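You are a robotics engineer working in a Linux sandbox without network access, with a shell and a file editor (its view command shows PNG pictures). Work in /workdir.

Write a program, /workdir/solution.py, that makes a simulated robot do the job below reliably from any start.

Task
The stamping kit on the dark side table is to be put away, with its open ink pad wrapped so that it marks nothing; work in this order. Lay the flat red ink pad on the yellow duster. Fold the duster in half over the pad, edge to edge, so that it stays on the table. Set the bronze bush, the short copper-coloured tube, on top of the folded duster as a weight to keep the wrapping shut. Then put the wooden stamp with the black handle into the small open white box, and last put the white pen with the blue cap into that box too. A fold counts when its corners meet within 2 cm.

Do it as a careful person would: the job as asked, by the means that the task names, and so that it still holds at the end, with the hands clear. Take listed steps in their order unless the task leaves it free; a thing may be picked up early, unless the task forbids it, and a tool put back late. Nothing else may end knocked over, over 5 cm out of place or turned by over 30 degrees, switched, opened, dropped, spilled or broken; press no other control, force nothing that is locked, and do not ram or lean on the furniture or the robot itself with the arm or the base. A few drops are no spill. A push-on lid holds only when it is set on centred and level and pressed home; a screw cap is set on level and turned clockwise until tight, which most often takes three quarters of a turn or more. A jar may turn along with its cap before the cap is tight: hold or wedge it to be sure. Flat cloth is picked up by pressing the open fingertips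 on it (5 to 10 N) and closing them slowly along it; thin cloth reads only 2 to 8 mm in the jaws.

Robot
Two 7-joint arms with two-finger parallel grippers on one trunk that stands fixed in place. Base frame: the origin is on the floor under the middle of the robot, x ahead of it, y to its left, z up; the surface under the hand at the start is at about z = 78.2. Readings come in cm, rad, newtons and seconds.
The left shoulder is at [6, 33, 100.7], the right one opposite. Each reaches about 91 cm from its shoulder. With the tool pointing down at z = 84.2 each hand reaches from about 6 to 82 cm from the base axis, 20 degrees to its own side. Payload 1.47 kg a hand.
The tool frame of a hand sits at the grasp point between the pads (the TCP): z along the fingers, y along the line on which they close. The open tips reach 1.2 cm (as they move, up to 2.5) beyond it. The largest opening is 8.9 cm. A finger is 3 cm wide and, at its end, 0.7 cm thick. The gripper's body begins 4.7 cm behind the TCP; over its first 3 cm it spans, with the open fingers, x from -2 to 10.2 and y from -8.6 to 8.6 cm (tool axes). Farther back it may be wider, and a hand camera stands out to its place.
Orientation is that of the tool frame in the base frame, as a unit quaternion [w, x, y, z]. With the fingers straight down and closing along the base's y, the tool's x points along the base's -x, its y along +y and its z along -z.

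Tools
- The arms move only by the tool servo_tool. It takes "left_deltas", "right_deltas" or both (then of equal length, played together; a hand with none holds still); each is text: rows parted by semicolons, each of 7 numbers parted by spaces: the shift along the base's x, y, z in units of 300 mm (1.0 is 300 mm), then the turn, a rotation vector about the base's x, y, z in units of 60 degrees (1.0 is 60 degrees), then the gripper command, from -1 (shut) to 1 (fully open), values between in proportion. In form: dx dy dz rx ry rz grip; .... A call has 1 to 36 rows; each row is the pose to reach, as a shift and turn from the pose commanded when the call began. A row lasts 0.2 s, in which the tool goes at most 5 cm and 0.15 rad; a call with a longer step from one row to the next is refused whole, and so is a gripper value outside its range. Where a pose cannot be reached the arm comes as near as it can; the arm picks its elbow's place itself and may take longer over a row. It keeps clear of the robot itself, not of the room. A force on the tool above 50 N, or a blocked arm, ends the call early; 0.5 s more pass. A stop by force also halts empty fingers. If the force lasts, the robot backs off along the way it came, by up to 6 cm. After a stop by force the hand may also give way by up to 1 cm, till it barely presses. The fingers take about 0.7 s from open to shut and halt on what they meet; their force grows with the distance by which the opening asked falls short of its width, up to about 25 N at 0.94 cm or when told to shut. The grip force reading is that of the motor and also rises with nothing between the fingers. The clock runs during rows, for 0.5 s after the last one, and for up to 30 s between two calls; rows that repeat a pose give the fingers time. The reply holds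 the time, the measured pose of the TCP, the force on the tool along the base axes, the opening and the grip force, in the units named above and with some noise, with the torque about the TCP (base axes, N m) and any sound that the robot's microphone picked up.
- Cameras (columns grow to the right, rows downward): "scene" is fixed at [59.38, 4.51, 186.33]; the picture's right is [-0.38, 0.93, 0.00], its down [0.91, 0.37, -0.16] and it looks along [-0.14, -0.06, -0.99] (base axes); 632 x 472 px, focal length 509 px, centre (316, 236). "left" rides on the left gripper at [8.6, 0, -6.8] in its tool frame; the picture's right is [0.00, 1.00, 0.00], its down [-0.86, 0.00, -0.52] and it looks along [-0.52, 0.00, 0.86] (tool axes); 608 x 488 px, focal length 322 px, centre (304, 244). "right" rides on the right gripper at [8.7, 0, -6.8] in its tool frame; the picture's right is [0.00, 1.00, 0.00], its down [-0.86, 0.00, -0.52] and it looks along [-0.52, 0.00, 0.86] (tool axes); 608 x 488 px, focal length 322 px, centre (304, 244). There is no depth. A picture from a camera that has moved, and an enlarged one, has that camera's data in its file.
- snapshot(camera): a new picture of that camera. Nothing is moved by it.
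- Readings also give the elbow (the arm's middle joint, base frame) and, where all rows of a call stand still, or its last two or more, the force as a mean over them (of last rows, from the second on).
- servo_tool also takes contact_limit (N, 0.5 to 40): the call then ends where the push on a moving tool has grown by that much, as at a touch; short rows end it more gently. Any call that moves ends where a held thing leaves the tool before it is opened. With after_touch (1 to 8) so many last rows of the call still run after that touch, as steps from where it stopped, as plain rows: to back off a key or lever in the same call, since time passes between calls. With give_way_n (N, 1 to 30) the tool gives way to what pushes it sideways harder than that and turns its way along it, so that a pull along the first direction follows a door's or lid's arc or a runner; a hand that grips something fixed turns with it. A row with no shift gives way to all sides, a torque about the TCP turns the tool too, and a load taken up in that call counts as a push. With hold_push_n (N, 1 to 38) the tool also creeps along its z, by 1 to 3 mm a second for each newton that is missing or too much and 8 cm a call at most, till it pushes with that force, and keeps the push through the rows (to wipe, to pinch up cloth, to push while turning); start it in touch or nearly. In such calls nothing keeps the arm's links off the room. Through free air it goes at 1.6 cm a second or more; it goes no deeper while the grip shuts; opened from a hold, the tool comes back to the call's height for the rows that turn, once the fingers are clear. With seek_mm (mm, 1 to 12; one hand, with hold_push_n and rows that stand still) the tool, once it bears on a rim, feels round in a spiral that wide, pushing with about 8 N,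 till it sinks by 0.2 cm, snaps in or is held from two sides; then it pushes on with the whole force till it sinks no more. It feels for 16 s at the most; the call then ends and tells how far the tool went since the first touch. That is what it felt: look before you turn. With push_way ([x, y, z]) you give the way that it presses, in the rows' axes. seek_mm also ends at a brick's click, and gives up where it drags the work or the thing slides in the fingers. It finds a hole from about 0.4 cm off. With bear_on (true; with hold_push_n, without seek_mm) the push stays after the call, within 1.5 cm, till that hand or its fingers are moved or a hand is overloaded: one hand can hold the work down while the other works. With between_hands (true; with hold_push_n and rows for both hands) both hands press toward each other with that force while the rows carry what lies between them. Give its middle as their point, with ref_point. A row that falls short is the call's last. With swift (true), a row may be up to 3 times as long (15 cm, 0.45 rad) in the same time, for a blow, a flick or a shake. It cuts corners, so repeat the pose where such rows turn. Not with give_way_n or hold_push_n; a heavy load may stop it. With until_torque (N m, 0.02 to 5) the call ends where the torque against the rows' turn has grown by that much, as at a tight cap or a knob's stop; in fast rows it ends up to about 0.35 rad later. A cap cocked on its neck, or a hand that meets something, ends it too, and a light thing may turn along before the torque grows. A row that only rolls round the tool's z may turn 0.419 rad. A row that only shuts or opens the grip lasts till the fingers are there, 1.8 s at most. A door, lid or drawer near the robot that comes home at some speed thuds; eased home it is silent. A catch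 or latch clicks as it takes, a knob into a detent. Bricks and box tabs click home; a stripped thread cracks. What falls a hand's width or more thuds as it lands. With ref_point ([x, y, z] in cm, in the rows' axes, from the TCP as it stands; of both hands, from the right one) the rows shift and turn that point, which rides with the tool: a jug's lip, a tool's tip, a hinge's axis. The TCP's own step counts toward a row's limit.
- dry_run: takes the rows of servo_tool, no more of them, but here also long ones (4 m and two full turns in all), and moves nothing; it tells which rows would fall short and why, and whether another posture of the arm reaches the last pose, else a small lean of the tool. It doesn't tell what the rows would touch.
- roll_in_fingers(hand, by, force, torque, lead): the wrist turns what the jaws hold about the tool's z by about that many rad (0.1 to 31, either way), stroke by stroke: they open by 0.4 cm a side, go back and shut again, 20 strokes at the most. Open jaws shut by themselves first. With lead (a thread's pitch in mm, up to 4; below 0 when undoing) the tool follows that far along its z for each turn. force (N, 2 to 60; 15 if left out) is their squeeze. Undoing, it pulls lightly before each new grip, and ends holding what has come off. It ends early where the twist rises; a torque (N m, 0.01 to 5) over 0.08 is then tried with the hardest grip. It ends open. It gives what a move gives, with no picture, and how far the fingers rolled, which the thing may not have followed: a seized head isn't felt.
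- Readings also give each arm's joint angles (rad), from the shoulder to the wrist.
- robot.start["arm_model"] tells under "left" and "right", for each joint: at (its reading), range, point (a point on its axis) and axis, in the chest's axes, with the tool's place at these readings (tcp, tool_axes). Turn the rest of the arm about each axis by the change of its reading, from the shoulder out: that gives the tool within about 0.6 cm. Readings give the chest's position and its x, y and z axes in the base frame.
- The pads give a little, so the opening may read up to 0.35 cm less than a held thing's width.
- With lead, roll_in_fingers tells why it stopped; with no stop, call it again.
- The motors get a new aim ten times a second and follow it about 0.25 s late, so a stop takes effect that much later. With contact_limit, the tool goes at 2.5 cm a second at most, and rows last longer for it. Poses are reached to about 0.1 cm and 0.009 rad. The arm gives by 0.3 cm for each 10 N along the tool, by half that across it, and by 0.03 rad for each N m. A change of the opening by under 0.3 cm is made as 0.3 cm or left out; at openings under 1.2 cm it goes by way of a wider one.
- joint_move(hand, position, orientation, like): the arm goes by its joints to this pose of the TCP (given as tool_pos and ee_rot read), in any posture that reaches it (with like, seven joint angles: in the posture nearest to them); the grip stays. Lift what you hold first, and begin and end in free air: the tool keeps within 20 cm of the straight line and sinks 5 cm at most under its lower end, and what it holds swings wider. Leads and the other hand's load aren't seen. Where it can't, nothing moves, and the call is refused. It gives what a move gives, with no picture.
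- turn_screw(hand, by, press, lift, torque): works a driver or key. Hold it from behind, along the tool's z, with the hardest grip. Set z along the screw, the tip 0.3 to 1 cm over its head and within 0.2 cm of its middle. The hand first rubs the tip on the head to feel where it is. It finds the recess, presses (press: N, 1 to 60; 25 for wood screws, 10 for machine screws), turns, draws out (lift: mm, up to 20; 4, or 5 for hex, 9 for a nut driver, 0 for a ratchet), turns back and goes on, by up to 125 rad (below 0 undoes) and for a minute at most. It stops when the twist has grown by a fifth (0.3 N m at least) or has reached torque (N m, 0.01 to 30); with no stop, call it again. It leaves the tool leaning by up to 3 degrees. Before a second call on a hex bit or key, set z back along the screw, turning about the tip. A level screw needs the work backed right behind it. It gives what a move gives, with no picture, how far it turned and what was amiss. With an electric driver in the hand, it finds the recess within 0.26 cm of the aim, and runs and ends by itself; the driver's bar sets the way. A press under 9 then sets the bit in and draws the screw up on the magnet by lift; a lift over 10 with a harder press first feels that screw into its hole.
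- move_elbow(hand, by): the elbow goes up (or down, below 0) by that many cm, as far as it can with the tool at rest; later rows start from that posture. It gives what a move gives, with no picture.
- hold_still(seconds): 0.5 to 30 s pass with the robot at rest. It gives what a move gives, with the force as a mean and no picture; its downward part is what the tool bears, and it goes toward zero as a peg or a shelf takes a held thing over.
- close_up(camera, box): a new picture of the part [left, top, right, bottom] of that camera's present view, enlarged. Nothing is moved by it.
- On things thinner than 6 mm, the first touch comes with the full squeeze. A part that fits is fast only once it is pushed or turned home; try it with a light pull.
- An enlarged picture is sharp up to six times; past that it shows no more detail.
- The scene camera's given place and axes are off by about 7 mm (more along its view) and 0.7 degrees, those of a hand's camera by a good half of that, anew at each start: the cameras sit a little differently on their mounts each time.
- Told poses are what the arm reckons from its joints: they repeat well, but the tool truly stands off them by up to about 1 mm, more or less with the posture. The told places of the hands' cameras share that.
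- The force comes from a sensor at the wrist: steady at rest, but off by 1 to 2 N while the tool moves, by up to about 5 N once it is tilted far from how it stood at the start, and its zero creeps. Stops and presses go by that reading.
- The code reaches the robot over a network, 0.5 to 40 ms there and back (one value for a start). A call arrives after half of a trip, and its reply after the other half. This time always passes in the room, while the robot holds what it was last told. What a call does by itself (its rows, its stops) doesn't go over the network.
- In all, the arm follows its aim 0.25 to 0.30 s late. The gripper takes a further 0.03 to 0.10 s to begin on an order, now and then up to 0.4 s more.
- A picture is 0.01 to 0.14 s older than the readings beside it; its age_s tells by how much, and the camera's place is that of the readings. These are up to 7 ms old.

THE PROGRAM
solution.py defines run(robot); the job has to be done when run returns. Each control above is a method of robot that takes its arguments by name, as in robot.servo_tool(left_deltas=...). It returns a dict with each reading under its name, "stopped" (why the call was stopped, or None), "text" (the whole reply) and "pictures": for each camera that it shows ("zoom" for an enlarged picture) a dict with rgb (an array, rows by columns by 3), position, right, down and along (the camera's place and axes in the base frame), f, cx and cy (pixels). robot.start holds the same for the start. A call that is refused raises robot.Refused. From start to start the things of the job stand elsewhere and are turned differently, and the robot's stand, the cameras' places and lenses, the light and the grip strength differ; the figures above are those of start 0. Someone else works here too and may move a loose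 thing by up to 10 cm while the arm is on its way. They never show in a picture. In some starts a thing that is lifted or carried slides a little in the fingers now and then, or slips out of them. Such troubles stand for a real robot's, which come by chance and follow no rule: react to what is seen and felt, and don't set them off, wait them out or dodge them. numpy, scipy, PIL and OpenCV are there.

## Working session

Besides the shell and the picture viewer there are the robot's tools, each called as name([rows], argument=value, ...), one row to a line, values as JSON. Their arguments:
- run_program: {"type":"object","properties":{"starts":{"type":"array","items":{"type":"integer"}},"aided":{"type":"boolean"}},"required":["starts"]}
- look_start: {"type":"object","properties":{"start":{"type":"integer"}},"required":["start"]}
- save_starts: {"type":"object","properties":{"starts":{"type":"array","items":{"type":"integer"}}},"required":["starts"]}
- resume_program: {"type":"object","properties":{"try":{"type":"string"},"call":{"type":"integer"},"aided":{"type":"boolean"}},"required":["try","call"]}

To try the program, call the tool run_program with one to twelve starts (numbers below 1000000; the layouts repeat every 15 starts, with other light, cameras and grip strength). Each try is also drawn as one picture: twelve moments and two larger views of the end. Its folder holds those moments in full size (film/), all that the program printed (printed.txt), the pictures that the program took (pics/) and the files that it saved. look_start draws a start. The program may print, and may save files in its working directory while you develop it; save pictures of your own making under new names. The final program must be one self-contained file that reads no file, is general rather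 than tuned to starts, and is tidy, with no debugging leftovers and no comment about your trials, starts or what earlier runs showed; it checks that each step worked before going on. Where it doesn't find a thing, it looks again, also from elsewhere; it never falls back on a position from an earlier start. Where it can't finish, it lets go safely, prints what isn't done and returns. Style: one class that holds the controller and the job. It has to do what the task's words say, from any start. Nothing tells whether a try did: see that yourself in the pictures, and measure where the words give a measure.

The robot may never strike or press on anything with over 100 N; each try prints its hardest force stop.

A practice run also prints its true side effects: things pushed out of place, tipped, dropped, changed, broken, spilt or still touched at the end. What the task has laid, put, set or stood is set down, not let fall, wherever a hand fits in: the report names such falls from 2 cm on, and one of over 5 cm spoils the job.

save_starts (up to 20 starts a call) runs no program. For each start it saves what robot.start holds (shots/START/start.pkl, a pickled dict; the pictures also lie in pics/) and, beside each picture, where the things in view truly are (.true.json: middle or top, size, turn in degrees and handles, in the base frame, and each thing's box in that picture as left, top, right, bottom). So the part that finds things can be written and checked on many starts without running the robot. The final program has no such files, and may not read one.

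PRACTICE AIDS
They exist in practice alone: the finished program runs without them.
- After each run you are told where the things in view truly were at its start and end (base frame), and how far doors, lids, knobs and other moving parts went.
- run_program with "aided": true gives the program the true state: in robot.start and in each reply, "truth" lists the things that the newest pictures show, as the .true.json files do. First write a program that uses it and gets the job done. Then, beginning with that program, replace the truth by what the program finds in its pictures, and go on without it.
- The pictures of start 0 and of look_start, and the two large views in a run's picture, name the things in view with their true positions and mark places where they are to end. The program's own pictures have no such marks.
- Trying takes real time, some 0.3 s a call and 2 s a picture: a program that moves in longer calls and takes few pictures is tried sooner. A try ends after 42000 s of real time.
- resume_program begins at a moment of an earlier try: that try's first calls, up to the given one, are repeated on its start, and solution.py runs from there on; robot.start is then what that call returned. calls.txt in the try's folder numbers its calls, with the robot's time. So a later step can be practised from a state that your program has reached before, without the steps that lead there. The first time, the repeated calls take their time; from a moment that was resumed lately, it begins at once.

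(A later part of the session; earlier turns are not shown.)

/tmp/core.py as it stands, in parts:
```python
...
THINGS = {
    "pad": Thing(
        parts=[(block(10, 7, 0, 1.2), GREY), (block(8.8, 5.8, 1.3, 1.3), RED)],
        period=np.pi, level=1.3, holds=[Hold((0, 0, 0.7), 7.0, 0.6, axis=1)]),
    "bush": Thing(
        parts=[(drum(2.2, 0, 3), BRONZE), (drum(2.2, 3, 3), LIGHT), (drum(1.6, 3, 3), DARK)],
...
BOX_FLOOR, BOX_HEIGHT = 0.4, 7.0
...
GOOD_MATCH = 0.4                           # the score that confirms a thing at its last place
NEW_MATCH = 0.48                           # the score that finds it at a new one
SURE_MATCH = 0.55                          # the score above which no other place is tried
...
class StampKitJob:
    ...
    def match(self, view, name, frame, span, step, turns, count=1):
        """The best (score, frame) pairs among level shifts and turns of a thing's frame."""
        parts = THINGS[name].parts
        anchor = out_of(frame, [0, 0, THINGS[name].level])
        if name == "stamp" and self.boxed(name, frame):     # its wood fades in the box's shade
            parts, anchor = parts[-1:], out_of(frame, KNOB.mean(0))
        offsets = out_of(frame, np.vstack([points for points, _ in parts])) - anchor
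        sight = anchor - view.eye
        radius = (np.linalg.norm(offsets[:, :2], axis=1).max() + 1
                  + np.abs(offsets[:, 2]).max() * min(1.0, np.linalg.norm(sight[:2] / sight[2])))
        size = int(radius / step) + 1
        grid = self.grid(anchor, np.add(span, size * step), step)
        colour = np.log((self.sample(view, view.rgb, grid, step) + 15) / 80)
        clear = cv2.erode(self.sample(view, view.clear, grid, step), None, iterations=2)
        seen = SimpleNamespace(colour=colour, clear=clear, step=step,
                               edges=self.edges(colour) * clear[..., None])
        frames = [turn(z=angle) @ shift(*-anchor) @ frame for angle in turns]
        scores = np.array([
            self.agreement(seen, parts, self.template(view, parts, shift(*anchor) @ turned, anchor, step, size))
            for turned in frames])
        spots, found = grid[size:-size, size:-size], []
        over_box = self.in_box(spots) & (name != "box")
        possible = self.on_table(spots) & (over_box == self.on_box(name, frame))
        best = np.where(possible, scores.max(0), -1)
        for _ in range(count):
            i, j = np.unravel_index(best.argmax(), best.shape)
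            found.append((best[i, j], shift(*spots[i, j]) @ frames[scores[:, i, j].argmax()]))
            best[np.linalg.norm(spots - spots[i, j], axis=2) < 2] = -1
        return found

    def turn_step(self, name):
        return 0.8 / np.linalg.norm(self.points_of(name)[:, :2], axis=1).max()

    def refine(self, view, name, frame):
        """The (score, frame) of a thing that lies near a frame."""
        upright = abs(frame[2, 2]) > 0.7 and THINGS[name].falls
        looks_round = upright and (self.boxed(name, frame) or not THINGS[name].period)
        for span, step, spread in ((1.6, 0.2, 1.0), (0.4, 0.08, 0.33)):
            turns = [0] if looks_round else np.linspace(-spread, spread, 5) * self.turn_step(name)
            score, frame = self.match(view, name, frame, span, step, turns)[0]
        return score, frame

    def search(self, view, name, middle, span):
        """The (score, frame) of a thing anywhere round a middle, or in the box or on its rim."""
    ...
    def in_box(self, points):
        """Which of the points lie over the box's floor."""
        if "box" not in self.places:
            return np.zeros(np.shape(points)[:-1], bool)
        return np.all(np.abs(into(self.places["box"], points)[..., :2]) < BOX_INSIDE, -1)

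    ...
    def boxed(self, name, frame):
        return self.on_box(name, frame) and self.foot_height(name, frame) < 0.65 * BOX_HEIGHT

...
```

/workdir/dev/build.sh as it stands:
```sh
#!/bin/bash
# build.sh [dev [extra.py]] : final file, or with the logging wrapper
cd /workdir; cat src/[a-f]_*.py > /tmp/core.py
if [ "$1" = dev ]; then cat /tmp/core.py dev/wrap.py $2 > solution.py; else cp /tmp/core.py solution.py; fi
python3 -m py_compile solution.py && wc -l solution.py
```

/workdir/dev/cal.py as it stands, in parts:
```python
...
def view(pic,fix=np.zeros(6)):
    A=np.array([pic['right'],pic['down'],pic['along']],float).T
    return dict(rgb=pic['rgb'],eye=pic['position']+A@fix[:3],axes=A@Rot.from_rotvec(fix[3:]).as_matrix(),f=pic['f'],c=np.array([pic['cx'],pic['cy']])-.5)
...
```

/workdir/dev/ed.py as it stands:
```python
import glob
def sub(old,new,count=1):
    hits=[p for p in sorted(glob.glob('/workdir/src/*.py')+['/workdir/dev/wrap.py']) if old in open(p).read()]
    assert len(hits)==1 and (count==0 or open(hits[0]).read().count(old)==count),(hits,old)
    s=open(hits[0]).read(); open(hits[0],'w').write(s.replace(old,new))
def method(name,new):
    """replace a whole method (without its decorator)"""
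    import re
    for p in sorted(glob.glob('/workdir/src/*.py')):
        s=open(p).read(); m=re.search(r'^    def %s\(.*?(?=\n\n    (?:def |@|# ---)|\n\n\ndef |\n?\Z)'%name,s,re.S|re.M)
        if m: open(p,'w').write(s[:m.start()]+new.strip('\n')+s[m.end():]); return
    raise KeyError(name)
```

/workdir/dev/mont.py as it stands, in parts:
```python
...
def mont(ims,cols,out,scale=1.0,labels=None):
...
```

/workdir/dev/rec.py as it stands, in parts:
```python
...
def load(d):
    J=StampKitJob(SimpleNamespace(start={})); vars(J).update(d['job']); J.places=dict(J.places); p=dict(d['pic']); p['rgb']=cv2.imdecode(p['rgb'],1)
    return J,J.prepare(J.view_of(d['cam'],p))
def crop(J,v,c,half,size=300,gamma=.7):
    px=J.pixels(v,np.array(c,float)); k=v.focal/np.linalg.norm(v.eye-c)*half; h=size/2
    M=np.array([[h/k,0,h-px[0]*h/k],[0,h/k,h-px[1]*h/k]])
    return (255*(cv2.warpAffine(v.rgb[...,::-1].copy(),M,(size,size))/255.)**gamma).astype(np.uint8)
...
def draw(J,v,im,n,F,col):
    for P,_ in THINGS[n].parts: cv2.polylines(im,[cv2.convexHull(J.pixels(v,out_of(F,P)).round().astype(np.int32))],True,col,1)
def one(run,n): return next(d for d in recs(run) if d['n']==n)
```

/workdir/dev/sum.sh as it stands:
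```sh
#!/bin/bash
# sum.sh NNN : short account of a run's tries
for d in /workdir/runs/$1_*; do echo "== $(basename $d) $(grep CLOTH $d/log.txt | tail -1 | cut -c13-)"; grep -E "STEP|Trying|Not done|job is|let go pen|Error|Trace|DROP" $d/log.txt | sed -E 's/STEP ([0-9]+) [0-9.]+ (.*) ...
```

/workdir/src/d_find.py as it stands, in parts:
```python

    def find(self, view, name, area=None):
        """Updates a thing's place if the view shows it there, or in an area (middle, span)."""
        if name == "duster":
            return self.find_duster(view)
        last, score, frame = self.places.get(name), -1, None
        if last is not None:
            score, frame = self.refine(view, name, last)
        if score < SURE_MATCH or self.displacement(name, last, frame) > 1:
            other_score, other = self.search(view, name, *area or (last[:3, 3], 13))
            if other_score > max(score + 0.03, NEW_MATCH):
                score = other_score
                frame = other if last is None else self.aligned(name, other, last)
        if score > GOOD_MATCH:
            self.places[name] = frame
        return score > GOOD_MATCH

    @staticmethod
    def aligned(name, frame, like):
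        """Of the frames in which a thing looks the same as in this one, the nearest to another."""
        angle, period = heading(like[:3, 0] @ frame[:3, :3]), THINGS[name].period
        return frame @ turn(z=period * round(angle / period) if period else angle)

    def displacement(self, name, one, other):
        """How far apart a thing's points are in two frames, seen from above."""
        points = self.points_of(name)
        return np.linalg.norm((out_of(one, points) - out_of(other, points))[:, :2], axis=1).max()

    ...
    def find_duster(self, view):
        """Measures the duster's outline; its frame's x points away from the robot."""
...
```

```bash
cd /workdir; dev/sum.sh 016; grep -v -E "duster|CLOTH|box 0" runs/016_start47/log.txt | sed -E 's/ el \[.*q7 [-0-9.]+//' | cut -c1-150 | head -90
```

```text
== 016_start47  L [ 0.  -0.2  0.9] R [0.2 0.3 0.9] gap 0.92 0.97 top 1.5
1 put stamp|24 put pen|Trying to put pen: pen can't be put down as it is held|45 put pen| foot 0.38 tilt 30|The job is done.
    refine 1 scene stamp 0.10 err [ 3.68 -1.46  2.37] -5 tilt 90
    search 1 scene stamp 0.55 err [ 0.04 -0.02  0.02] -1 tilt 90 TIPPED
STEP 1 297.3 put the stamp into the box cpu 0.0
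  grasp pen ('right', array([45.61, 22.05, 80.94, -1.89,  0.05,  0.14]), ((-1.5, 0, 0.45), 1.0, 0.5, None)) cpu 5.4
  grasp stamp ('right', array([ 52.61, -30.11,  80.94,  -2.65,   0.13,   0.07]), ((0, 0, 5.9), 2.9, 2.2, None)) cpu 0.2
      . 2 316.6 r [ 53.08 -24.76  12.91] w 4.44 F [0.0, 0.2, -0.1] 
      . 3 317.7 r [ 52.56 -30.08  13.02] w 4.44 F [0.3, -0.5, -0.4] 
    refine 4 right stamp 0.62 err [0.12 0.   0.02] 2 tilt 90 TIPPED
      . 5 321.3 r [ 52.73 -30.19   6.82] w 4.44 F [0.2, -0.3, 0.1] 
      . 6 324.3 r [ 52.77 -30.18   2.83] w 4.44 F [-0.1, -0.1, 0.6] 
    refine 7 right stamp 0.54 err [0.08 0.08 0.02] 2 tilt 90 TIPPED
    search 7 right stamp 0.51 err [0.13 0.04 0.02] 2 tilt 90 TIPPED
      . 8 331.1 r [ 52.77 -30.15   2.85] w 2.88 F [0.1, -0.2, 0.3] 
  grasp pen ('right', array([45.61, 22.05, 80.94, -1.89,  0.05,  0.14]), ((-1.5, 0, 0.45), 1.0, 0.5, None)) cpu 5.3
      . 10 342.8 r [ 75.08 -26.84  11.6 ] w 2.88 F [-0.3, -0.8, -0.8] 
      . 11 344.0 r [ 75.44 -27.98  11.7 ] w 2.88 F [0.0, 0.0, -0.2] 
  grasp pen ('right', array([45.61, 22.05, 80.94, -1.89,  0.05,  0.14]), ((-1.5, 0, 0.45), 1.0, 0.5, None)) cpu 4.9
      . 14 357.1 r [ 74.46 -28.17  11.64] w 2.88 F [0.2, -0.6, -0.8] 
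      . 15 358.3 r [ 74.39 -28.24  11.63] w 2.88 F [0.5, -0.3, -0.6] 
      . 16 362.9 r [ 74.36 -28.2    4.43] w 2.88 F [0.5, -0.7, -0.4] 
  let go stamp [ 74.36 -28.2   82.55  -2.96   0.13   0.02] foot 0.98 tilt 86
      . 17 364.0 r [ 74.36 -28.2    4.42] w 4.05 F [0.3, -0.8, 0.1] 
      . 18 365.8 r [ 74.43 -28.23  13.08] w 4.05 F [-0.2, -0.3, 0.0] 
      . 19 371.9 r [ 21.94 -20.97  30.82] w 4.05 F [0.5, -0.2, 0.2] 
      . 20 372.9 r [ 21.99 -21.05  30.83] w 4.05 F [0.3, -0.1, 0.2] 
    refine 21 scene stamp 0.38 err [1.65 0.64 0.06] -9 tilt 90 TIPPED
    search 21 scene stamp 0.43 err [-1.96  2.38  2.37] -19 tilt 90
      . 22 387.7 r [ 75.18 -26.78  17.  ] w 8.88 F [-0.4, -0.7, -0.4] 
      . 23 388.6 r [ 75.22 -26.89  17.09] w 8.88 F [-0.1, -0.6, -0.5] 
    refine 24 right stamp 0.51 err [ 0.14 -0.    0.06] -0 tilt 90 TIPPED
    search 24 right stamp 0.49 err [0.13 0.02 0.02] -1 tilt 90 TIPPED
STEP 24 388.6 put the pen into the box cpu 0.0
  grasp pen ('right', array([45.7 , 22.33, 80.74, -5.03,  0.  ,  0.  ]), ((-1.5, 0, 0.45), 1.0, 0.5, None)) cpu 0.8
      . 25 399.3 r [45.56 22.32 12.91] w 2.55 F [0.5, 0.0, 0.3] 
      . 26 400.3 r [45.75 22.31 13.05] w 2.61 F [0.3, -0.5, 0.6] 
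    refine 27 right pen 0.87 err [-0.01 -0.03  0.1 ] -0 tilt 0
      . 28 404.0 r [45.79 22.26  6.62] w 2.55 F [0.4, -0.4, 0.2] 
      . 29 407.0 r [45.85 22.19  2.54] w 2.55 F [0.3, -0.2, 0.4] 
    refine 30 right pen 0.86 err [-0.01  0.09  0.1 ] -0 tilt 0
      . 31 408.8 r [45.87 22.36  2.69] w 1.05 F [0.2, -0.3, 0.4] 
    refine 32 scene stamp 0.41 err [1.58 1.17 0.06] 4 tilt 90 TIPPED
    search 32 scene stamp 0.43 err [-1.96  2.3   2.37] -76 tilt 90
Trying to put the pen into the box: the pen can't be put down as it is held
      . 33 415.8 r [45.79 22.2   4.55] w 0.99 F [0.5, -0.2, 0.1] 
      . 34 416.9 r [45.87 22.25  4.51] w 0.99 F [0.6, -0.2, 0.5] 
      . 35 418.8 r [45.74 22.24  2.72] w 0.99 F [-0.3, -0.8, 3.6] 
      . 36 420.4 r [45.74 22.23  2.72] w 2.19 F [0.4, -0.2, 0.5] 
      . 37 422.1 r [45.8  22.26 12.92] w 2.19 F [0.7, -0.1, 0.4] 
      . 38 429.9 r [ 26.06 -13.64  27.76] w 2.19 F [0.1, -0.6, 0.3] 
      . 39 432.1 r [ 21.98 -21.02  30.96] w 2.19 F [0.0, -0.5, 0.4] 
      . 41 434.2 r [ 21.96 -21.    30.84] w 2.19 F [0.2, -0.3, 0.3] 
    refine 42 scene stamp 0.35 err [1.6  0.89 0.06] -5 tilt 90 TIPPED
    search 42 scene stamp 0.41 err [-1.96  2.56  2.37] -35 tilt 90
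      . 43 446.7 r [ 75.28 -26.16  16.96] w 8.88 F [-0.4, -0.1, -0.1] 
      . 44 447.6 r [ 75.19 -26.2   17.07] w 8.88 F [-0.8, -0.5, 0.0] 
    refine 45 right stamp 0.52 err [ 0.02 -0.01  0.06] -0 tilt 90 TIPPED
    search 45 right stamp 0.50 err [-0.02 -0.15  0.02] -3 tilt 90 TIPPED
STEP 45 447.6 put the pen into the box cpu 0.0
  grasp pen ('right', array([45.62, 22.17, 80.74, -5.03,  0.  ,  0.  ]), ((-1.5, 0, 0.45), 1.0, 0.5, None)) cpu 0.8
      . 46 458.2 r [45.56 22.11 12.93] w 2.55 F [-0.1, 0.0, 0.0] 
      . 47 459.2 r [45.67 22.21 13.05] w 2.55 F [0.1, 0.0, 0.3] 
    refine 48 right pen 0.87 err [ 0.01 -0.09  0.1 ] -0 tilt 0
      . 49 462.9 r [45.72 22.1   6.62] w 2.55 F [0.0, -0.2, 0.7] 
      . 50 465.8 r [45.75 22.03  2.65] w 2.55 F [0.3, -0.4, 0.3] 
    refine 51 right pen 0.86 err [ 0.01 -0.01  0.1 ] -0 tilt 0
      . 52 467.8 r [45.76 22.13  2.61] w 1.05 F [0.0, -0.4, 0.2] 
    refine 53 scene stamp 0.40 err [1.72 0.36 0.06] -19 tilt 90 TIPPED
    search 53 scene stamp 0.39 err [0.04 3.06 2.37] 20 tilt 90
      . 54 481.1 r [ 75.39 -23.8   15.45] w 1.05 F [-0.2, -0.9, -1.0] 
      . 55 481.9 r [ 75.44 -23.72  15.42] w 1.05 F [-0.3, -1.2, -0.7] 
      . 56 483.3 r [ 79.02 -24.19  15.38] w 1.05 F [-0.4, -1.7, -0.9] 
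    refine 57 scene stamp 0.34 err [3.65 1.5  0.06] -14 tilt 90 TIPPED
    search 57 scene stamp 0.31 err [9.18 9.11 7.43] -3 tilt 90 TIPPED
      . 59 491.1 r [ 78.93 -24.07  15.47] w 1.05 F [-0.3, -1.3, -0.8] 
      . 60 492.2 r [ 79.   -24.11  15.45] w 1.05 F [-0.3, -1.5, -0.7] 
      . 61 497.5 r [ 78.98 -24.12   6.92] w 1.05 F [-0.1, -1.3, -0.1] row's line, as far along as the tool got
  let go pen [ 78.98 -24.12  85.04  -3.32   0.53  -0.09] foot 0.38 tilt 30
      . 62 498.7 r [ 78.97 -24.12   6.92] w 2.28 F [-0.1, -1.6, -0.6] 
      . 63 500.2 r [ 78.96 -24.12  12.98] w 2.28 F [-0.4, -1.2, -0.9] 
      . 64 506.8 r [ 21.98 -21.01  30.94] w 2.28 F [0.1, -0.4, 0.1] 
      . 66 508.7 r [ 22.01 -20.99  30.9 ] w 2.28 F [0.3, -0.1, 0.5] 
    refine 67 scene stamp 0.36 err [-0.17 -0.96  0.06] -37 tilt 90 TIPPED
    search 67 scene stamp 0.42 err [-2.12  2.78  2.37] -35 tilt 90
      . 68 521.2 r [ 75.11 -26.88  16.94] w 8.88 F [-0.2, -0.3, -0.6] 
      . 69 522.1 r [ 75.13 -26.87  17.08] w 8.88 F [-0.3, -0.3, -0.6] 
    refine 70 right stamp 0.52 err [ 0.11 -0.05  0.06] -3 tilt 90 TIPPED
    search 70 right stamp 0.49 err [ 0.06 -0.07  0.02] -3 tilt 90 TIPPED
    refine 70 scene pen -0.19 err [-1.46 -0.97  3.61] 4 tilt 60
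    search 70 scene pen 0.28 err [11.92 48.24 -0.3 ] -80 tilt 60
      . 71 531.9 r [ 74.97 -24.54  16.95] w 8.88 F [-0.7, -0.1, -0.2] 
```

```bash
cd /workdir; cat dev/comp.py; dev/build.sh dev; python3 dev/comp.py '01[35]*' ; time timeout 500 python3 -u dev/tpos.py pad,bush,stamp,pen,box 0
```

```text
# contrast statistics of parts at true places
from rec import *
import collections
CH={'R':(1,0,0),'G':(0,1,0),'B':(0,0,1),'R-G':(1,-1,0),'G-B':(0,1,-1),'R-B':(1,0,-1)}
PARTS={'pad':[0,1],'bush':[0,1,2],'stamp':[1,2,3],'pen':[0,1],'box':[2,3]}
def labels(J,v,parts,F,anchor,step,size):
    L=np.zeros((2*size+1,)*2,np.uint8)
    for k,(P,_) in enumerate(parts):
        rays=out_of(F,P)-v.eye; flat=v.eye+rays*(anchor[2]-v.eye[2])/rays[:,2:]
        cv2.fillConvexPoly(L,cv2.convexHull(np.round(16*((flat-anchor)[:,1::-1]/step+size)).astype(np.int32)),k+1,shift=4)
    return L
R=collections.defaultdict(list); seen=set(); out=[]
for d in recs(sys.argv[1]):
    if 'pen' not in d['job']['places']: continue
    J=None
    for n in N:
        t=d['truth'].get(N[n])
        if t is None or (d['job']['load'] and d['job']['load'].name==n): continue
        key=(d['run'],n,tuple(np.round(t['centre'])),tuple(np.round(np.array(d['pic']['position'])/3)))
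        if key in seen or (d['cam']=='scene' and d['job']['load']): continue
        if J is None: J,v=load(d)
        if n=='pad' and (J.doubled() or d['truth']['yellow duster']['top_z']>J.top+.8): continue
        T=true_frame(d,n); T=J.settled(n,T,J.floor_under(n,T)); px=J.pixels(v,out_of(T,J.points_of(n))).astype(int)
        ok=(px[:,0]>0)&(px[:,1]>0)&(px[:,0]<v.rgb.shape[1])&(px[:,1]<v.rgb.shape[0])
        sight=T[:3,3]-v.eye
        if ok.mean()<.9 or v.clear[px[ok,1],px[ok,0]].mean()<.8 or np.linalg.norm(sight[:2])>-1.0*sight[2]: continue
        seen.add(key); F=max((J.match(v,n,T@turn(z=a),.3,.08,[0])[0] for a in ((0,np.pi) if n=='pen' else (0,))),key=lambda f:f[0])[1]
        out.append((d,n,F)); anchor=out_of(F,[0,0,THINGS[n].level]); step=.1; size=130
        grid=J.grid(anchor,size*step-1e-6,step); rgb=np.log(J.sample(v,v.rgb,grid,step)+15); C=J.sample(v,v.clear,grid,step)>.99; L=labels(J,v,THINGS[n].parts,F,anchor,step,size)
        for p in PARTS[n]:
            m=L==p+1; ring=(cv2.dilate(m.astype(np.uint8),np.ones((13,13),np.uint8))>0)&~m
            if n=='stamp': ring&=(L!=1)&((L<3)|(p==1))
            if n=='box': ring&=L!=2
            row=[]
            for c in CH.values():
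                x=rgb@c; a,b=x[m&C],x[ring&C]; dm=a.mean()-b.mean(); row.append([dm,dm/np.sqrt(dm**2+2*(a.var()+b.var())+.01)])
            R[n,p,d['cam']=='scene',round(J.floor_under(n,T),1)].append(row)
pickle.dump(out,open('/tmp/pos.pkl','wb'))
for k in sorted(R):
    A=np.nan_to_num(np.array(R[k])); print(k,len(A),' | '.join(f"{c} {np.median(A[:,i,0]):.2f} [{A[:,i,1].min():.2f} {np.median(A[:,i,1]):.2f} {A[:,i,1].max():.2f}]" for i,c in enumerate(CH)).replace('0.','.'))
1378 solution.py
('box', 2, False, 0.0) 19 R .57 [.38 .62 .68] | G .60 [.42 .61 .68] | B .57 [.47 .58 .66] | R-G -.03 [-.35 -.19 .14] | G-B .02 [-.05 .09 .22] | R-B -.01 [-.20 -.04 .14]
('box', 2, True, 0.0) 20 R .71 [.55 .68 .74] | G .77 [.57 .69 .75] | B .79 [.58 .70 .76] | R-G -.05 [-.50 -.36 -.17] | G-B -.03 [-.31 -.18 -.06] | R-B -.08 [-.51 -.32 -.16]
('box', 3, False, 0.0) 19 R -.21 [-.49 -.24 -.05] | G -.24 [-.51 -.24 -.09] | B -.28 [-.51 -.27 -.09] | R-G .00 [-.09 .02 .38] | G-B .02 [-.13 .06 .37] | R-B .02 [-.12 .06 .50]
('box', 3, True, 0.0) 20 R -.16 [-.33 -.19 .14] | G -.20 [-.35 -.22 .12] | B -.25 [-.41 -.27 .07] | R-G .03 [.08 .25 .36] | G-B .07 [.24 .41 .52] | R-B .11 [.22 .44 .55]
('bush', 0, False, 0.0) 39 R -.25 [-.49 -.32 .08] | G -.49 [-.59 -.47 -.10] | B -.71 [-.75 -.66 -.54] | R-G .19 [.46 .66 .79] | G-B .26 [.29 .56 .81] | R-B .46 [.39 .67 .83]
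('bush', 0, False, 1.6) 1 R -.15 [-.31 -.31 -.31] | G -.33 [-.49 -.49 -.49] | B -.83 [-.73 -.73 -.73] | R-G .19 [.57 .57 .57] | G-B .49 [.79 .79 .79] | R-B .68 [.78 .78 .78]
('bush', 0, True, 0.0) 18 R -.34 [-.47 -.37 -.17] | G -.52 [-.59 -.48 -.32] | B -.68 [-.74 -.61 -.44] | R-G .18 [.42 .64 .70] | G-B .16 [-.07 .43 .55] | R-B .35 [.42 .58 .77]
('bush', 0, True, 1.6) 17 R -.14 [-.76 -.29 .09] | G -.24 [-.78 -.37 .11] | B -.52 [-.81 -.61 .05] | R-G .07 [-.12 .32 .57] | G-B .27 [.10 .65 .74] | R-B .35 [.03 .72 .81]
('bush', 1, False, 0.0) 39 R .93 [.71 .83 .90] | G 1.01 [.63 .81 .89] | B 1.10 [.39 .70 .85] | R-G -.15 [-.86 -.41 .51] | G-B .16 [-.74 .39 .79] | R-B -.02 [-.80 -.03 .68]
('bush', 1, False, 1.6) 1 R .48 [.67 .67 .67] | G .48 [.60 .60 .60] | B .59 [.55 .55 .55] | R-G -.00 [-.00 -.00 -.00] | G-B -.11 [-.18 -.18 -.18] | R-B -.11 [-.14 -.14 -.14]
('bush', 1, True, 0.0) 18 R 1.19 [.81 .84 .88] | G 1.27 [.81 .83 .87] | B 1.04 [.72 .80 .86] | R-G -.03 [-.66 -.12 .36] | G-B .21 [-.11 .53 .71] | R-B .17 [-.64 .39 .58]
('bush', 1, True, 1.6) 17 R .29 [.20 .35 .54] | G .15 [.03 .16 .46] | B .32 [.16 .33 .59] | R-G .10 [-.03 .42 .59] | G-B -.16 [-.66 -.50 -.29] | R-B -.06 [-.45 -.16 .11]
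('bush', 2, False, 0.0) 39 R -1.17 [-.92 -.84 -.77] | G -1.33 [-.93 -.85 -.79] | B -1.50 [-.92 -.86 -.82] | R-G .28 [-.32 .71 .86] | G-B -.04 [-.68 -.16 .85] | R-B .17 [-.49 .30 .86]
('bush', 2, False, 1.6) 1 R -.66 [-.89 -.89 -.89] | G -.79 [-.90 -.90 -.90] | B -1.03 [-.87 -.87 -.87] | R-G .13 [.59 .59 .59] | G-B .24 [.53 .53 .53] | R-B .37 [.60 .60 .60]
('bush', 2, True, 0.0) 18 R -1.55 [-.86 -.82 -.79] | G -1.60 [-.86 -.83 -.78] | B -1.29 [-.87 -.83 -.79] | R-G -.02 [-.40 -.05 .79] | G-B -.26 [-.80 -.60 -.22] | R-B -.31 [-.69 -.46 .76]
('bush', 2, True, 1.6) 17 R -.99 [-.93 -.88 -.85] | G -.96 [-.92 -.89 -.85] | B -1.00 [-.92 -.89 -.82] | R-G -.01 [-.18 -.03 .52] | G-B .01 [-.14 .03 .57] | R-B .05 [-.27 .15 .47]
('pad', 0, False, 0.0) 39 R -.03 [-.31 -.05 -.00] | G .36 [.23 .57 .68] | B .40 [.22 .56 .67] | R-G -.39 [-.65 -.64 -.60] | G-B -.04 [-.33 -.26 -.06] | R-B -.44 [-.77 -.73 -.65]
('pad', 0, False, 0.1) 2 R -.31 [-.71 -.54 -.36] | G .02 [-.05 .02 .10] | B .20 [.35 .45 .55] | R-G -.33 [-.54 -.53 -.52] | G-B -.18 [-.34 -.25 -.15] | R-B -.51 [-.77 -.70 -.63]
('pad', 0, True, 0.0) 22 R -.00 [-.10 -.01 .07] | G .34 [.34 .58 .68] | B .39 [.35 .58 .66] | R-G -.32 [-.63 -.58 -.53] | G-B -.05 [-.35 -.30 -.24] | R-B -.37 [-.74 -.70 -.62]
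('pad', 0, True, 0.1) 19 R -.35 [-.77 -.70 -.63] | G -.08 [-.18 -.12 -.05] | B .15 [.23 .36 .50] | R-G -.25 [-.53 -.47 -.43] | G-B -.24 [-.44 -.33 -.28] | R-B -.48 [-.85 -.79 -.73]
('pad', 1, False, 0.0) 39 R .56 [.70 .81 .85] | G -.22 [-.58 -.41 -.26] | B -.16 [-.50 -.28 -.13] | R-G .79 [.93 .95 .96] | G-B -.06 [-.50 -.41 -.32] | R-B .73 [.89 .93 .95]
('pad', 1, False, 0.1) 2 R .31 [.57 .64 .70] | G -.48 [-.86 -.77 -.68] | B -.24 [-.63 -.54 -.45] | R-G .80 [.95 .95 .96] | G-B -.24 [-.53 -.52 -.50] | R-B .55 [.75 .75 .75]
('pad', 1, True, 0.0) 22 R .51 [.70 .81 .85] | G -.25 [-.77 -.55 -.38] | B -.21 [-.73 -.47 -.28] | R-G .75 [.94 .94 .95] | G-B -.04 [-.37 -.30 -.20] | R-B .72 [.93 .94 .95]
('pad', 1, True, 0.1) 19 R .30 [.54 .69 .81] | G -.44 [-.84 -.81 -.78] | B -.22 [-.68 -.61 -.49] | R-G .73 [.93 .94 .95] | G-B -.24 [-.65 -.62 -.55] | R-B .50 [.78 .82 .87]
('pen', 0, False, 0.0) 59 R .94 [.69 .92 .95] | G 1.10 [.72 .92 .95] | B 1.16 [.70 .91 .93] | R-G -.16 [-.82 -.71 -.57] | G-B -.06 [-.54 -.31 -.11] | R-B -.22 [-.79 -.61 -.40]
('pen', 0, True, 0.0) 25 R 1.08 [.87 .92 .94] | G 1.23 [.87 .92 .93] | B 1.29 [.86 .90 .92] | R-G -.15 [-.77 -.69 -.62] | G-B -.06 [-.41 -.29 -.17] | R-B -.20 [-.69 -.59 -.47]
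('pen', 0, True, 0.4) 16 R .45 [.34 .60 .72] | G .56 [.45 .64 .77] | B .68 [.49 .65 .80] | R-G -.10 [-.63 -.59 -.47] | G-B -.11 [-.54 -.49 -.37] | R-B -.21 [-.66 -.60 -.46]
('pen', 1, False, 0.0) 59 R .20 [-.01 .33 .59] | G .49 [.52 .64 .79] | B .94 [.71 .83 .88] | R-G -.33 [-.91 -.88 -.78] | G-B -.45 [-.93 -.90 -.75] | R-B -.78 [-.94 -.91 -.82]
('pen', 1, True, 0.0) 25 R .15 [-.05 .25 .48] | G .42 [.41 .59 .66] | B .81 [.69 .78 .83] | R-G -.26 [-.87 -.83 -.73] | G-B -.39 [-.89 -.84 -.77] | R-B -.65 [-.90 -.87 -.82]
('pen', 1, True, 0.4) 16 R -.30 [-.83 -.49 -.25] | G -.15 [-.64 -.20 .00] | B .18 [-.07 .31 .52] | R-G -.17 [-.77 -.71 -.58] | G-B -.38 [-.90 -.83 -.75] | R-B -.56 [-.89 -.83 -.74]
('stamp', 1, False, 0.0) 43 R .79 [.55 .78 .89] | G .85 [.56 .76 .89] | B .71 [.47 .66 .83] | R-G -.05 [-.50 -.33 -.02] | G-B .14 [.05 .52 .78] | R-B .09 [-.21 .30 .69]
('stamp', 1, False, 0.4) 16 R .38 [-.18 .42 .60] | G .34 [-.23 .37 .57] | B .20 [-.32 .20 .51] | R-G .03 [-.09 .22 .42] | G-B .13 [.06 .46 .68] | R-B .16 [.00 .40 .67]
('stamp', 1, True, 0.0) 20 R .85 [.15 .79 .90] | G .88 [.18 .76 .88] | B .76 [.15 .68 .83] | R-G -.03 [-.49 -.18 .05] | G-B .12 [.19 .52 .67] | R-B .10 [-.14 .31 .51]
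('stamp', 1, True, 0.4) 16 R .20 [-.16 .28 .56] | G .17 [-.19 .23 .52] | B .11 [-.27 .14 .45] | R-G .02 [.01 .13 .31] | G-B .07 [.11 .36 .55] | R-B .09 [.08 .37 .53]
('stamp', 2, False, 0.0) 43 R -.69 [-.90 -.79 -.68] | G -.75 [-.91 -.78 -.67] | B -.78 [-.89 -.77 -.64] | R-G .04 [-.20 .29 .61] | G-B .02 [-.65 .10 .65] | R-B .05 [-.55 .22 .71]
('stamp', 2, False, 0.4) 16 R -.26 [-.73 -.41 -.16] | G -.28 [-.72 -.41 -.22] | B -.28 [-.64 -.40 -.11] | R-G .00 [-.23 .01 .38] | G-B -.01 [-.63 -.06 .57] | R-B -.01 [-.66 -.05 .58]
('stamp', 2, True, 0.0) 20 R -.73 [-.92 -.84 .00] | G -.75 [-.91 -.83 .05] | B -.80 [-.91 -.82 .16] | R-G .02 [-.38 .21 .56] | G-B .03 [-.51 .17 .72] | R-B .06 [-.57 .28 .76]
('stamp', 2, True, 0.4) 16 R .00 [-.79 .00 .37] | G .00 [-.77 .00 .50] | B .00 [-.71 .00 .62] | R-G .00 [-.50 .00 .22] | G-B .00 [-.69 .00 .25] | R-B .00 [-.80 .00 .28]
('stamp', 3, False, 0.0) 43 R -.29 [-.85 -.40 .05] | G -.22 [-.81 -.28 .26] | B -.22 [-.80 -.23 .38] | R-G -.08 [-.76 -.46 -.16] | G-B -.05 [-.60 -.27 .34] | R-B -.12 [-.80 -.50 .09]
('stamp', 3, False, 0.4) 16 R .09 [-.54 .13 .57] | G .18 [-.45 .24 .63] | B .33 [-.29 .38 .72] | R-G -.11 [-.73 -.59 -.38] | G-B -.18 [-.83 -.64 -.46] | R-B -.28 [-.86 -.73 -.52]
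('stamp', 3, True, 0.0) 20 R -.26 [-.48 -.28 -.13] | G -.19 [-.38 -.20 -.00] | B -.09 [-.24 -.11 .13] | R-G -.08 [-.61 -.46 -.02] | G-B -.08 [-.57 -.39 -.08] | R-B -.16 [-.68 -.50 -.09]
('stamp', 3, True, 0.4) 16 R -.05 [-.75 -.10 .44] | G .04 [-.67 .08 .55] | B .22 [-.50 .36 .71] | R-G -.09 [-.71 -.60 -.40] | G-B -.18 [-.80 -.70 -.49] | R-B -.27 [-.83 -.78 -.60]
('box', False, 0.0) 19 true [0.38 0.51 0.63 0.73] err 0.18 false t 0.0
('box', True, 0.0) 20 true [0.52 0.57 0.65 0.71] err 0.23 false t 0.0
('bush', False, 0.0) 39 true [0.73 0.75 0.79 0.84] err 0.23 false t 0.0
('bush', False, 1.6) 1 true [0.77 0.77 0.77 0.77] err 0.11 false t 0.0
('bush', True, 0.0) 18 true [0.72 0.76 0.79 0.85] err 0.24 false t 0.0
('bush', True, 1.6) 17 true [0.62 0.63 0.66 0.69] err 0.11 false t 0.0
('pad', False, 0.0) 39 true [0.68 0.7  0.77 0.8 ] err 0.23 false t 0.0
('pad', False, 0.1) 2 true [0.69 0.7  0.74 0.79] err 0.11 false t 0.0
('pad', True, 0.0) 22 true [0.69 0.71 0.73 0.76] err 0.18 false t 0.0
('pad', True, 0.1) 19 true [0.72 0.74 0.77 0.82] err 0.11 false t 0.0
('pen', False, 0.0) 59 true [0.81 0.84 0.88 0.91] err 0.18 false t 0.0
('pen', True, 0.0) 25 true [0.8  0.82 0.85 0.88] err 0.18 false t 0.0
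('pen', True, 0.4) 16 true [0.6  0.63 0.68 0.74] err 0.40 false t 0.0
('stamp', False, 0.0) 43 true [0.48 0.53 0.59 0.72] err 0.33 false t 0.0
('stamp', False, 0.4) 16 true [0.45 0.53 0.62 0.76] err 0.85 false t 0.0
('stamp', True, 0.0) 20 true [0.29 0.6  0.66 0.77] err 1.37 false t 0.0
('stamp', True, 0.4) 16 true [0.51 0.52 0.62 0.75] err 0.25 false t 0.0/workdir/dev/comp.py:36: RuntimeWarning: Mean of empty slice.
  x=rgb@c; a,b=x[m&C],x[ring&C]; dm=a.mean()-b.mean(); row.append([dm,dm/np.sqrt(dm**2+2*(a.var()+b.var())+.01)])
numpy/_core/_methods.py:144: RuntimeWarning: invalid value encountered in scalar divide
  ret = ret.dtype.type(ret / rcount)
/workdir/dev/comp.py:36: RuntimeWarning: Degrees of freedom <= 0 for slice
  x=rgb@c; a,b=x[m&C],x[ring&C]; dm=a.mean()-b.mean(); row.append([dm,dm/np.sqrt(dm**2+2*(a.var()+b.var())+.01)])
numpy/_core/_methods.py:180: RuntimeWarning: invalid value encountered in divide
  arrmean = um.true_divide(arrmean, div, out=arrmean,
numpy/_core/_methods.py:214: RuntimeWarning: invalid value encountered in scalar divide
  ret = ret.dtype.type(ret / rcount)

real	0m27.338s
user	0m52.935s
sys	0m1.072s
```

```bash
cd /workdir; sed -i '/^for k in sorted(R):/,$d' dev/comp.py; cat > /tmp/e.py <<'E'
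import sys; sys.path.insert(0,'/workdir/dev')
from ed import *
sub('''        seen = SimpleNamespace(colour=colour''','''        if self.boxed(name, frame):                         # it shows only through the box's mouth
            part = (self.top + BOX_HEIGHT - view.eye[2]) / sight[2]
            clear *= self.in_box(view.eye + part * (grid - view.eye))
        seen = SimpleNamespace(colour=colour''')
method('find','''
    def find(self, view, name, area=None):
        """Tells whether the view shows a thing at its last place, or in an area (middle, span)."""
        if name == "duster":
            return self.find_duster(view)
        last = self.places.get(name)
        score, frame = (-1, None) if last is None else self.refine(view, name, last)
        stayed = score > GOOD_MATCH and self.displacement(name, last, frame) < 1
        if score < SURE_MATCH or not stayed:
            other_score, other = self.search(view, name, *area or (last[:3, 3], 13))
            if other_score > score + 0.03:
                score, frame = other_score, other
        if score > NEW_MATCH:
            self.places[name] = frame if last is None else self.aligned(name, frame, last)
        return stayed or score > NEW_MATCH
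''')
E
python3 /tmp/e.py; dev/build.sh dev; timeout 500 python3 -u dev/tpos.py stamp,pen 0
cat > dev/a.py <<'E'
from rec import *
ims=[];lab=[]
for n,nm in ((21,'stamp'),(24,'stamp'),(42,'stamp'),(67,'stamp'),(67,'pen'),(70,'stamp'),(73,'pen')):
    d=one('016_start47',n); J,v=load(d); sc,F=J.search(v,nm,J.places['box'][:3,3],13); v.rgb=v.rgb.copy(); draw(J,v,v.rgb,nm,F,(0,255,0)); ims.append(crop(J,v,J.places['box'][:3,3]+[0,0,3],12)); lab.append(f'{n} {nm} {sc:.2f}')
mont(ims,4,'/tmp/m.png',1,lab)
E
python3 dev/a.py
```

```text
1380 solution.py
('pen', False, 0.0) 59 true [0.81 0.84 0.88 0.91] err 0.18 false t 0.0
('pen', True, 0.0) 25 true [0.8  0.82 0.85 0.88] err 0.18 false t 0.0
('pen', True, 0.4) 16 true [0.64 0.64 0.7  0.74] err 0.29 false t 0.0
('stamp', False, 0.0) 43 true [0.48 0.53 0.59 0.72] err 0.33 false t 0.0
('stamp', False, 0.4) 16 true [0.45 0.53 0.62 0.76] err 0.77 false t 0.0
('stamp', True, 0.0) 20 true [0.29 0.6  0.66 0.77] err 1.37 false t 0.0
('stamp', True, 0.4) 16 true [0.51 0.52 0.62 0.75] err 0.25 false t 0.0
```

View /tmp/m.png

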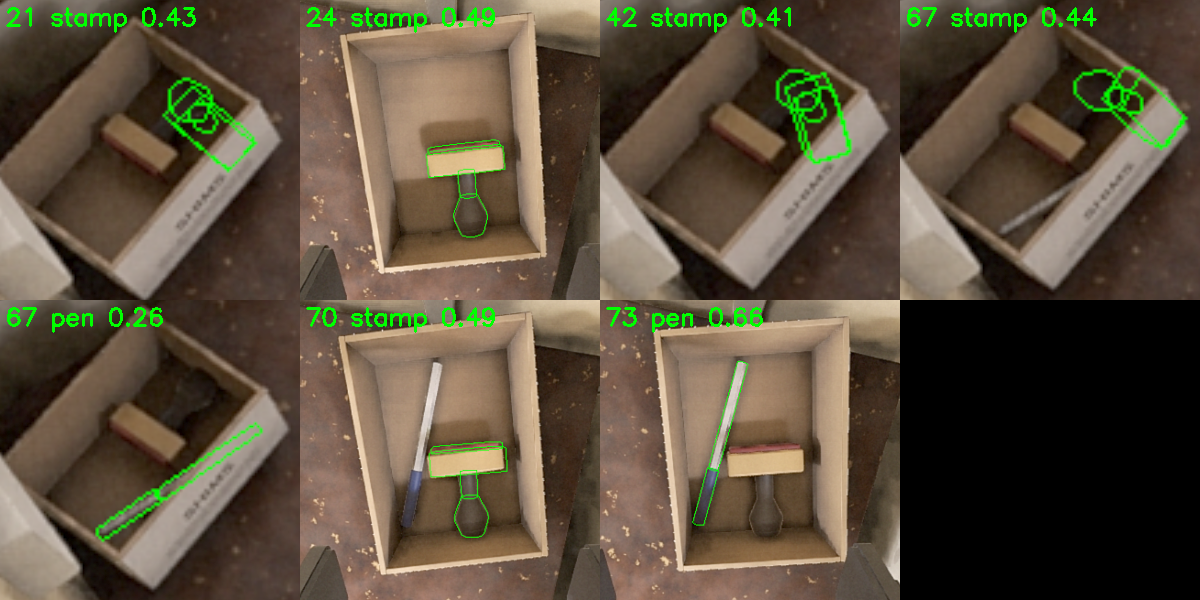

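```bash
cd /workdir; cat > /tmp/e.py <<'E'
import sys; sys.path.insert(0,'/workdir/dev')
from ed import *
sub('''        if name == "stamp" and self.boxed(name, frame):     # its wood fades in the box's shade
            parts, anchor''','''        if self.shows_only_knob(name, frame):
            parts, anchor''')
sub('''        upright = abs(frame[2, 2]) > 0.7 and THINGS[name].falls
        looks_round = upright and (self.boxed(name, frame) or not THINGS[name].period)
''','''        looks_round = self.shows_only_knob(name, frame) or name == "bush" and self.upright(frame)
''')
sub('''    def turn_step(self, name):''','''    @staticmethod
    def upright(frame):
        return abs(frame[2, 2]) > 0.7

    def shows_only_knob(self, name, frame):
        """Where the stamp stands in the box, its wood fades into the shade."""
        return name == "stamp" and self.upright(frame) and self.boxed(name, frame)

    def turn_step(self, name):''')
sub("        if self.boxed(name, frame):                         # it shows","        if self.boxed(name, frame):     # it shows")
E
python3 /tmp/e.py; dev/build.sh dev; python3 dev/a.py
```

```text
1387 solution.py
```

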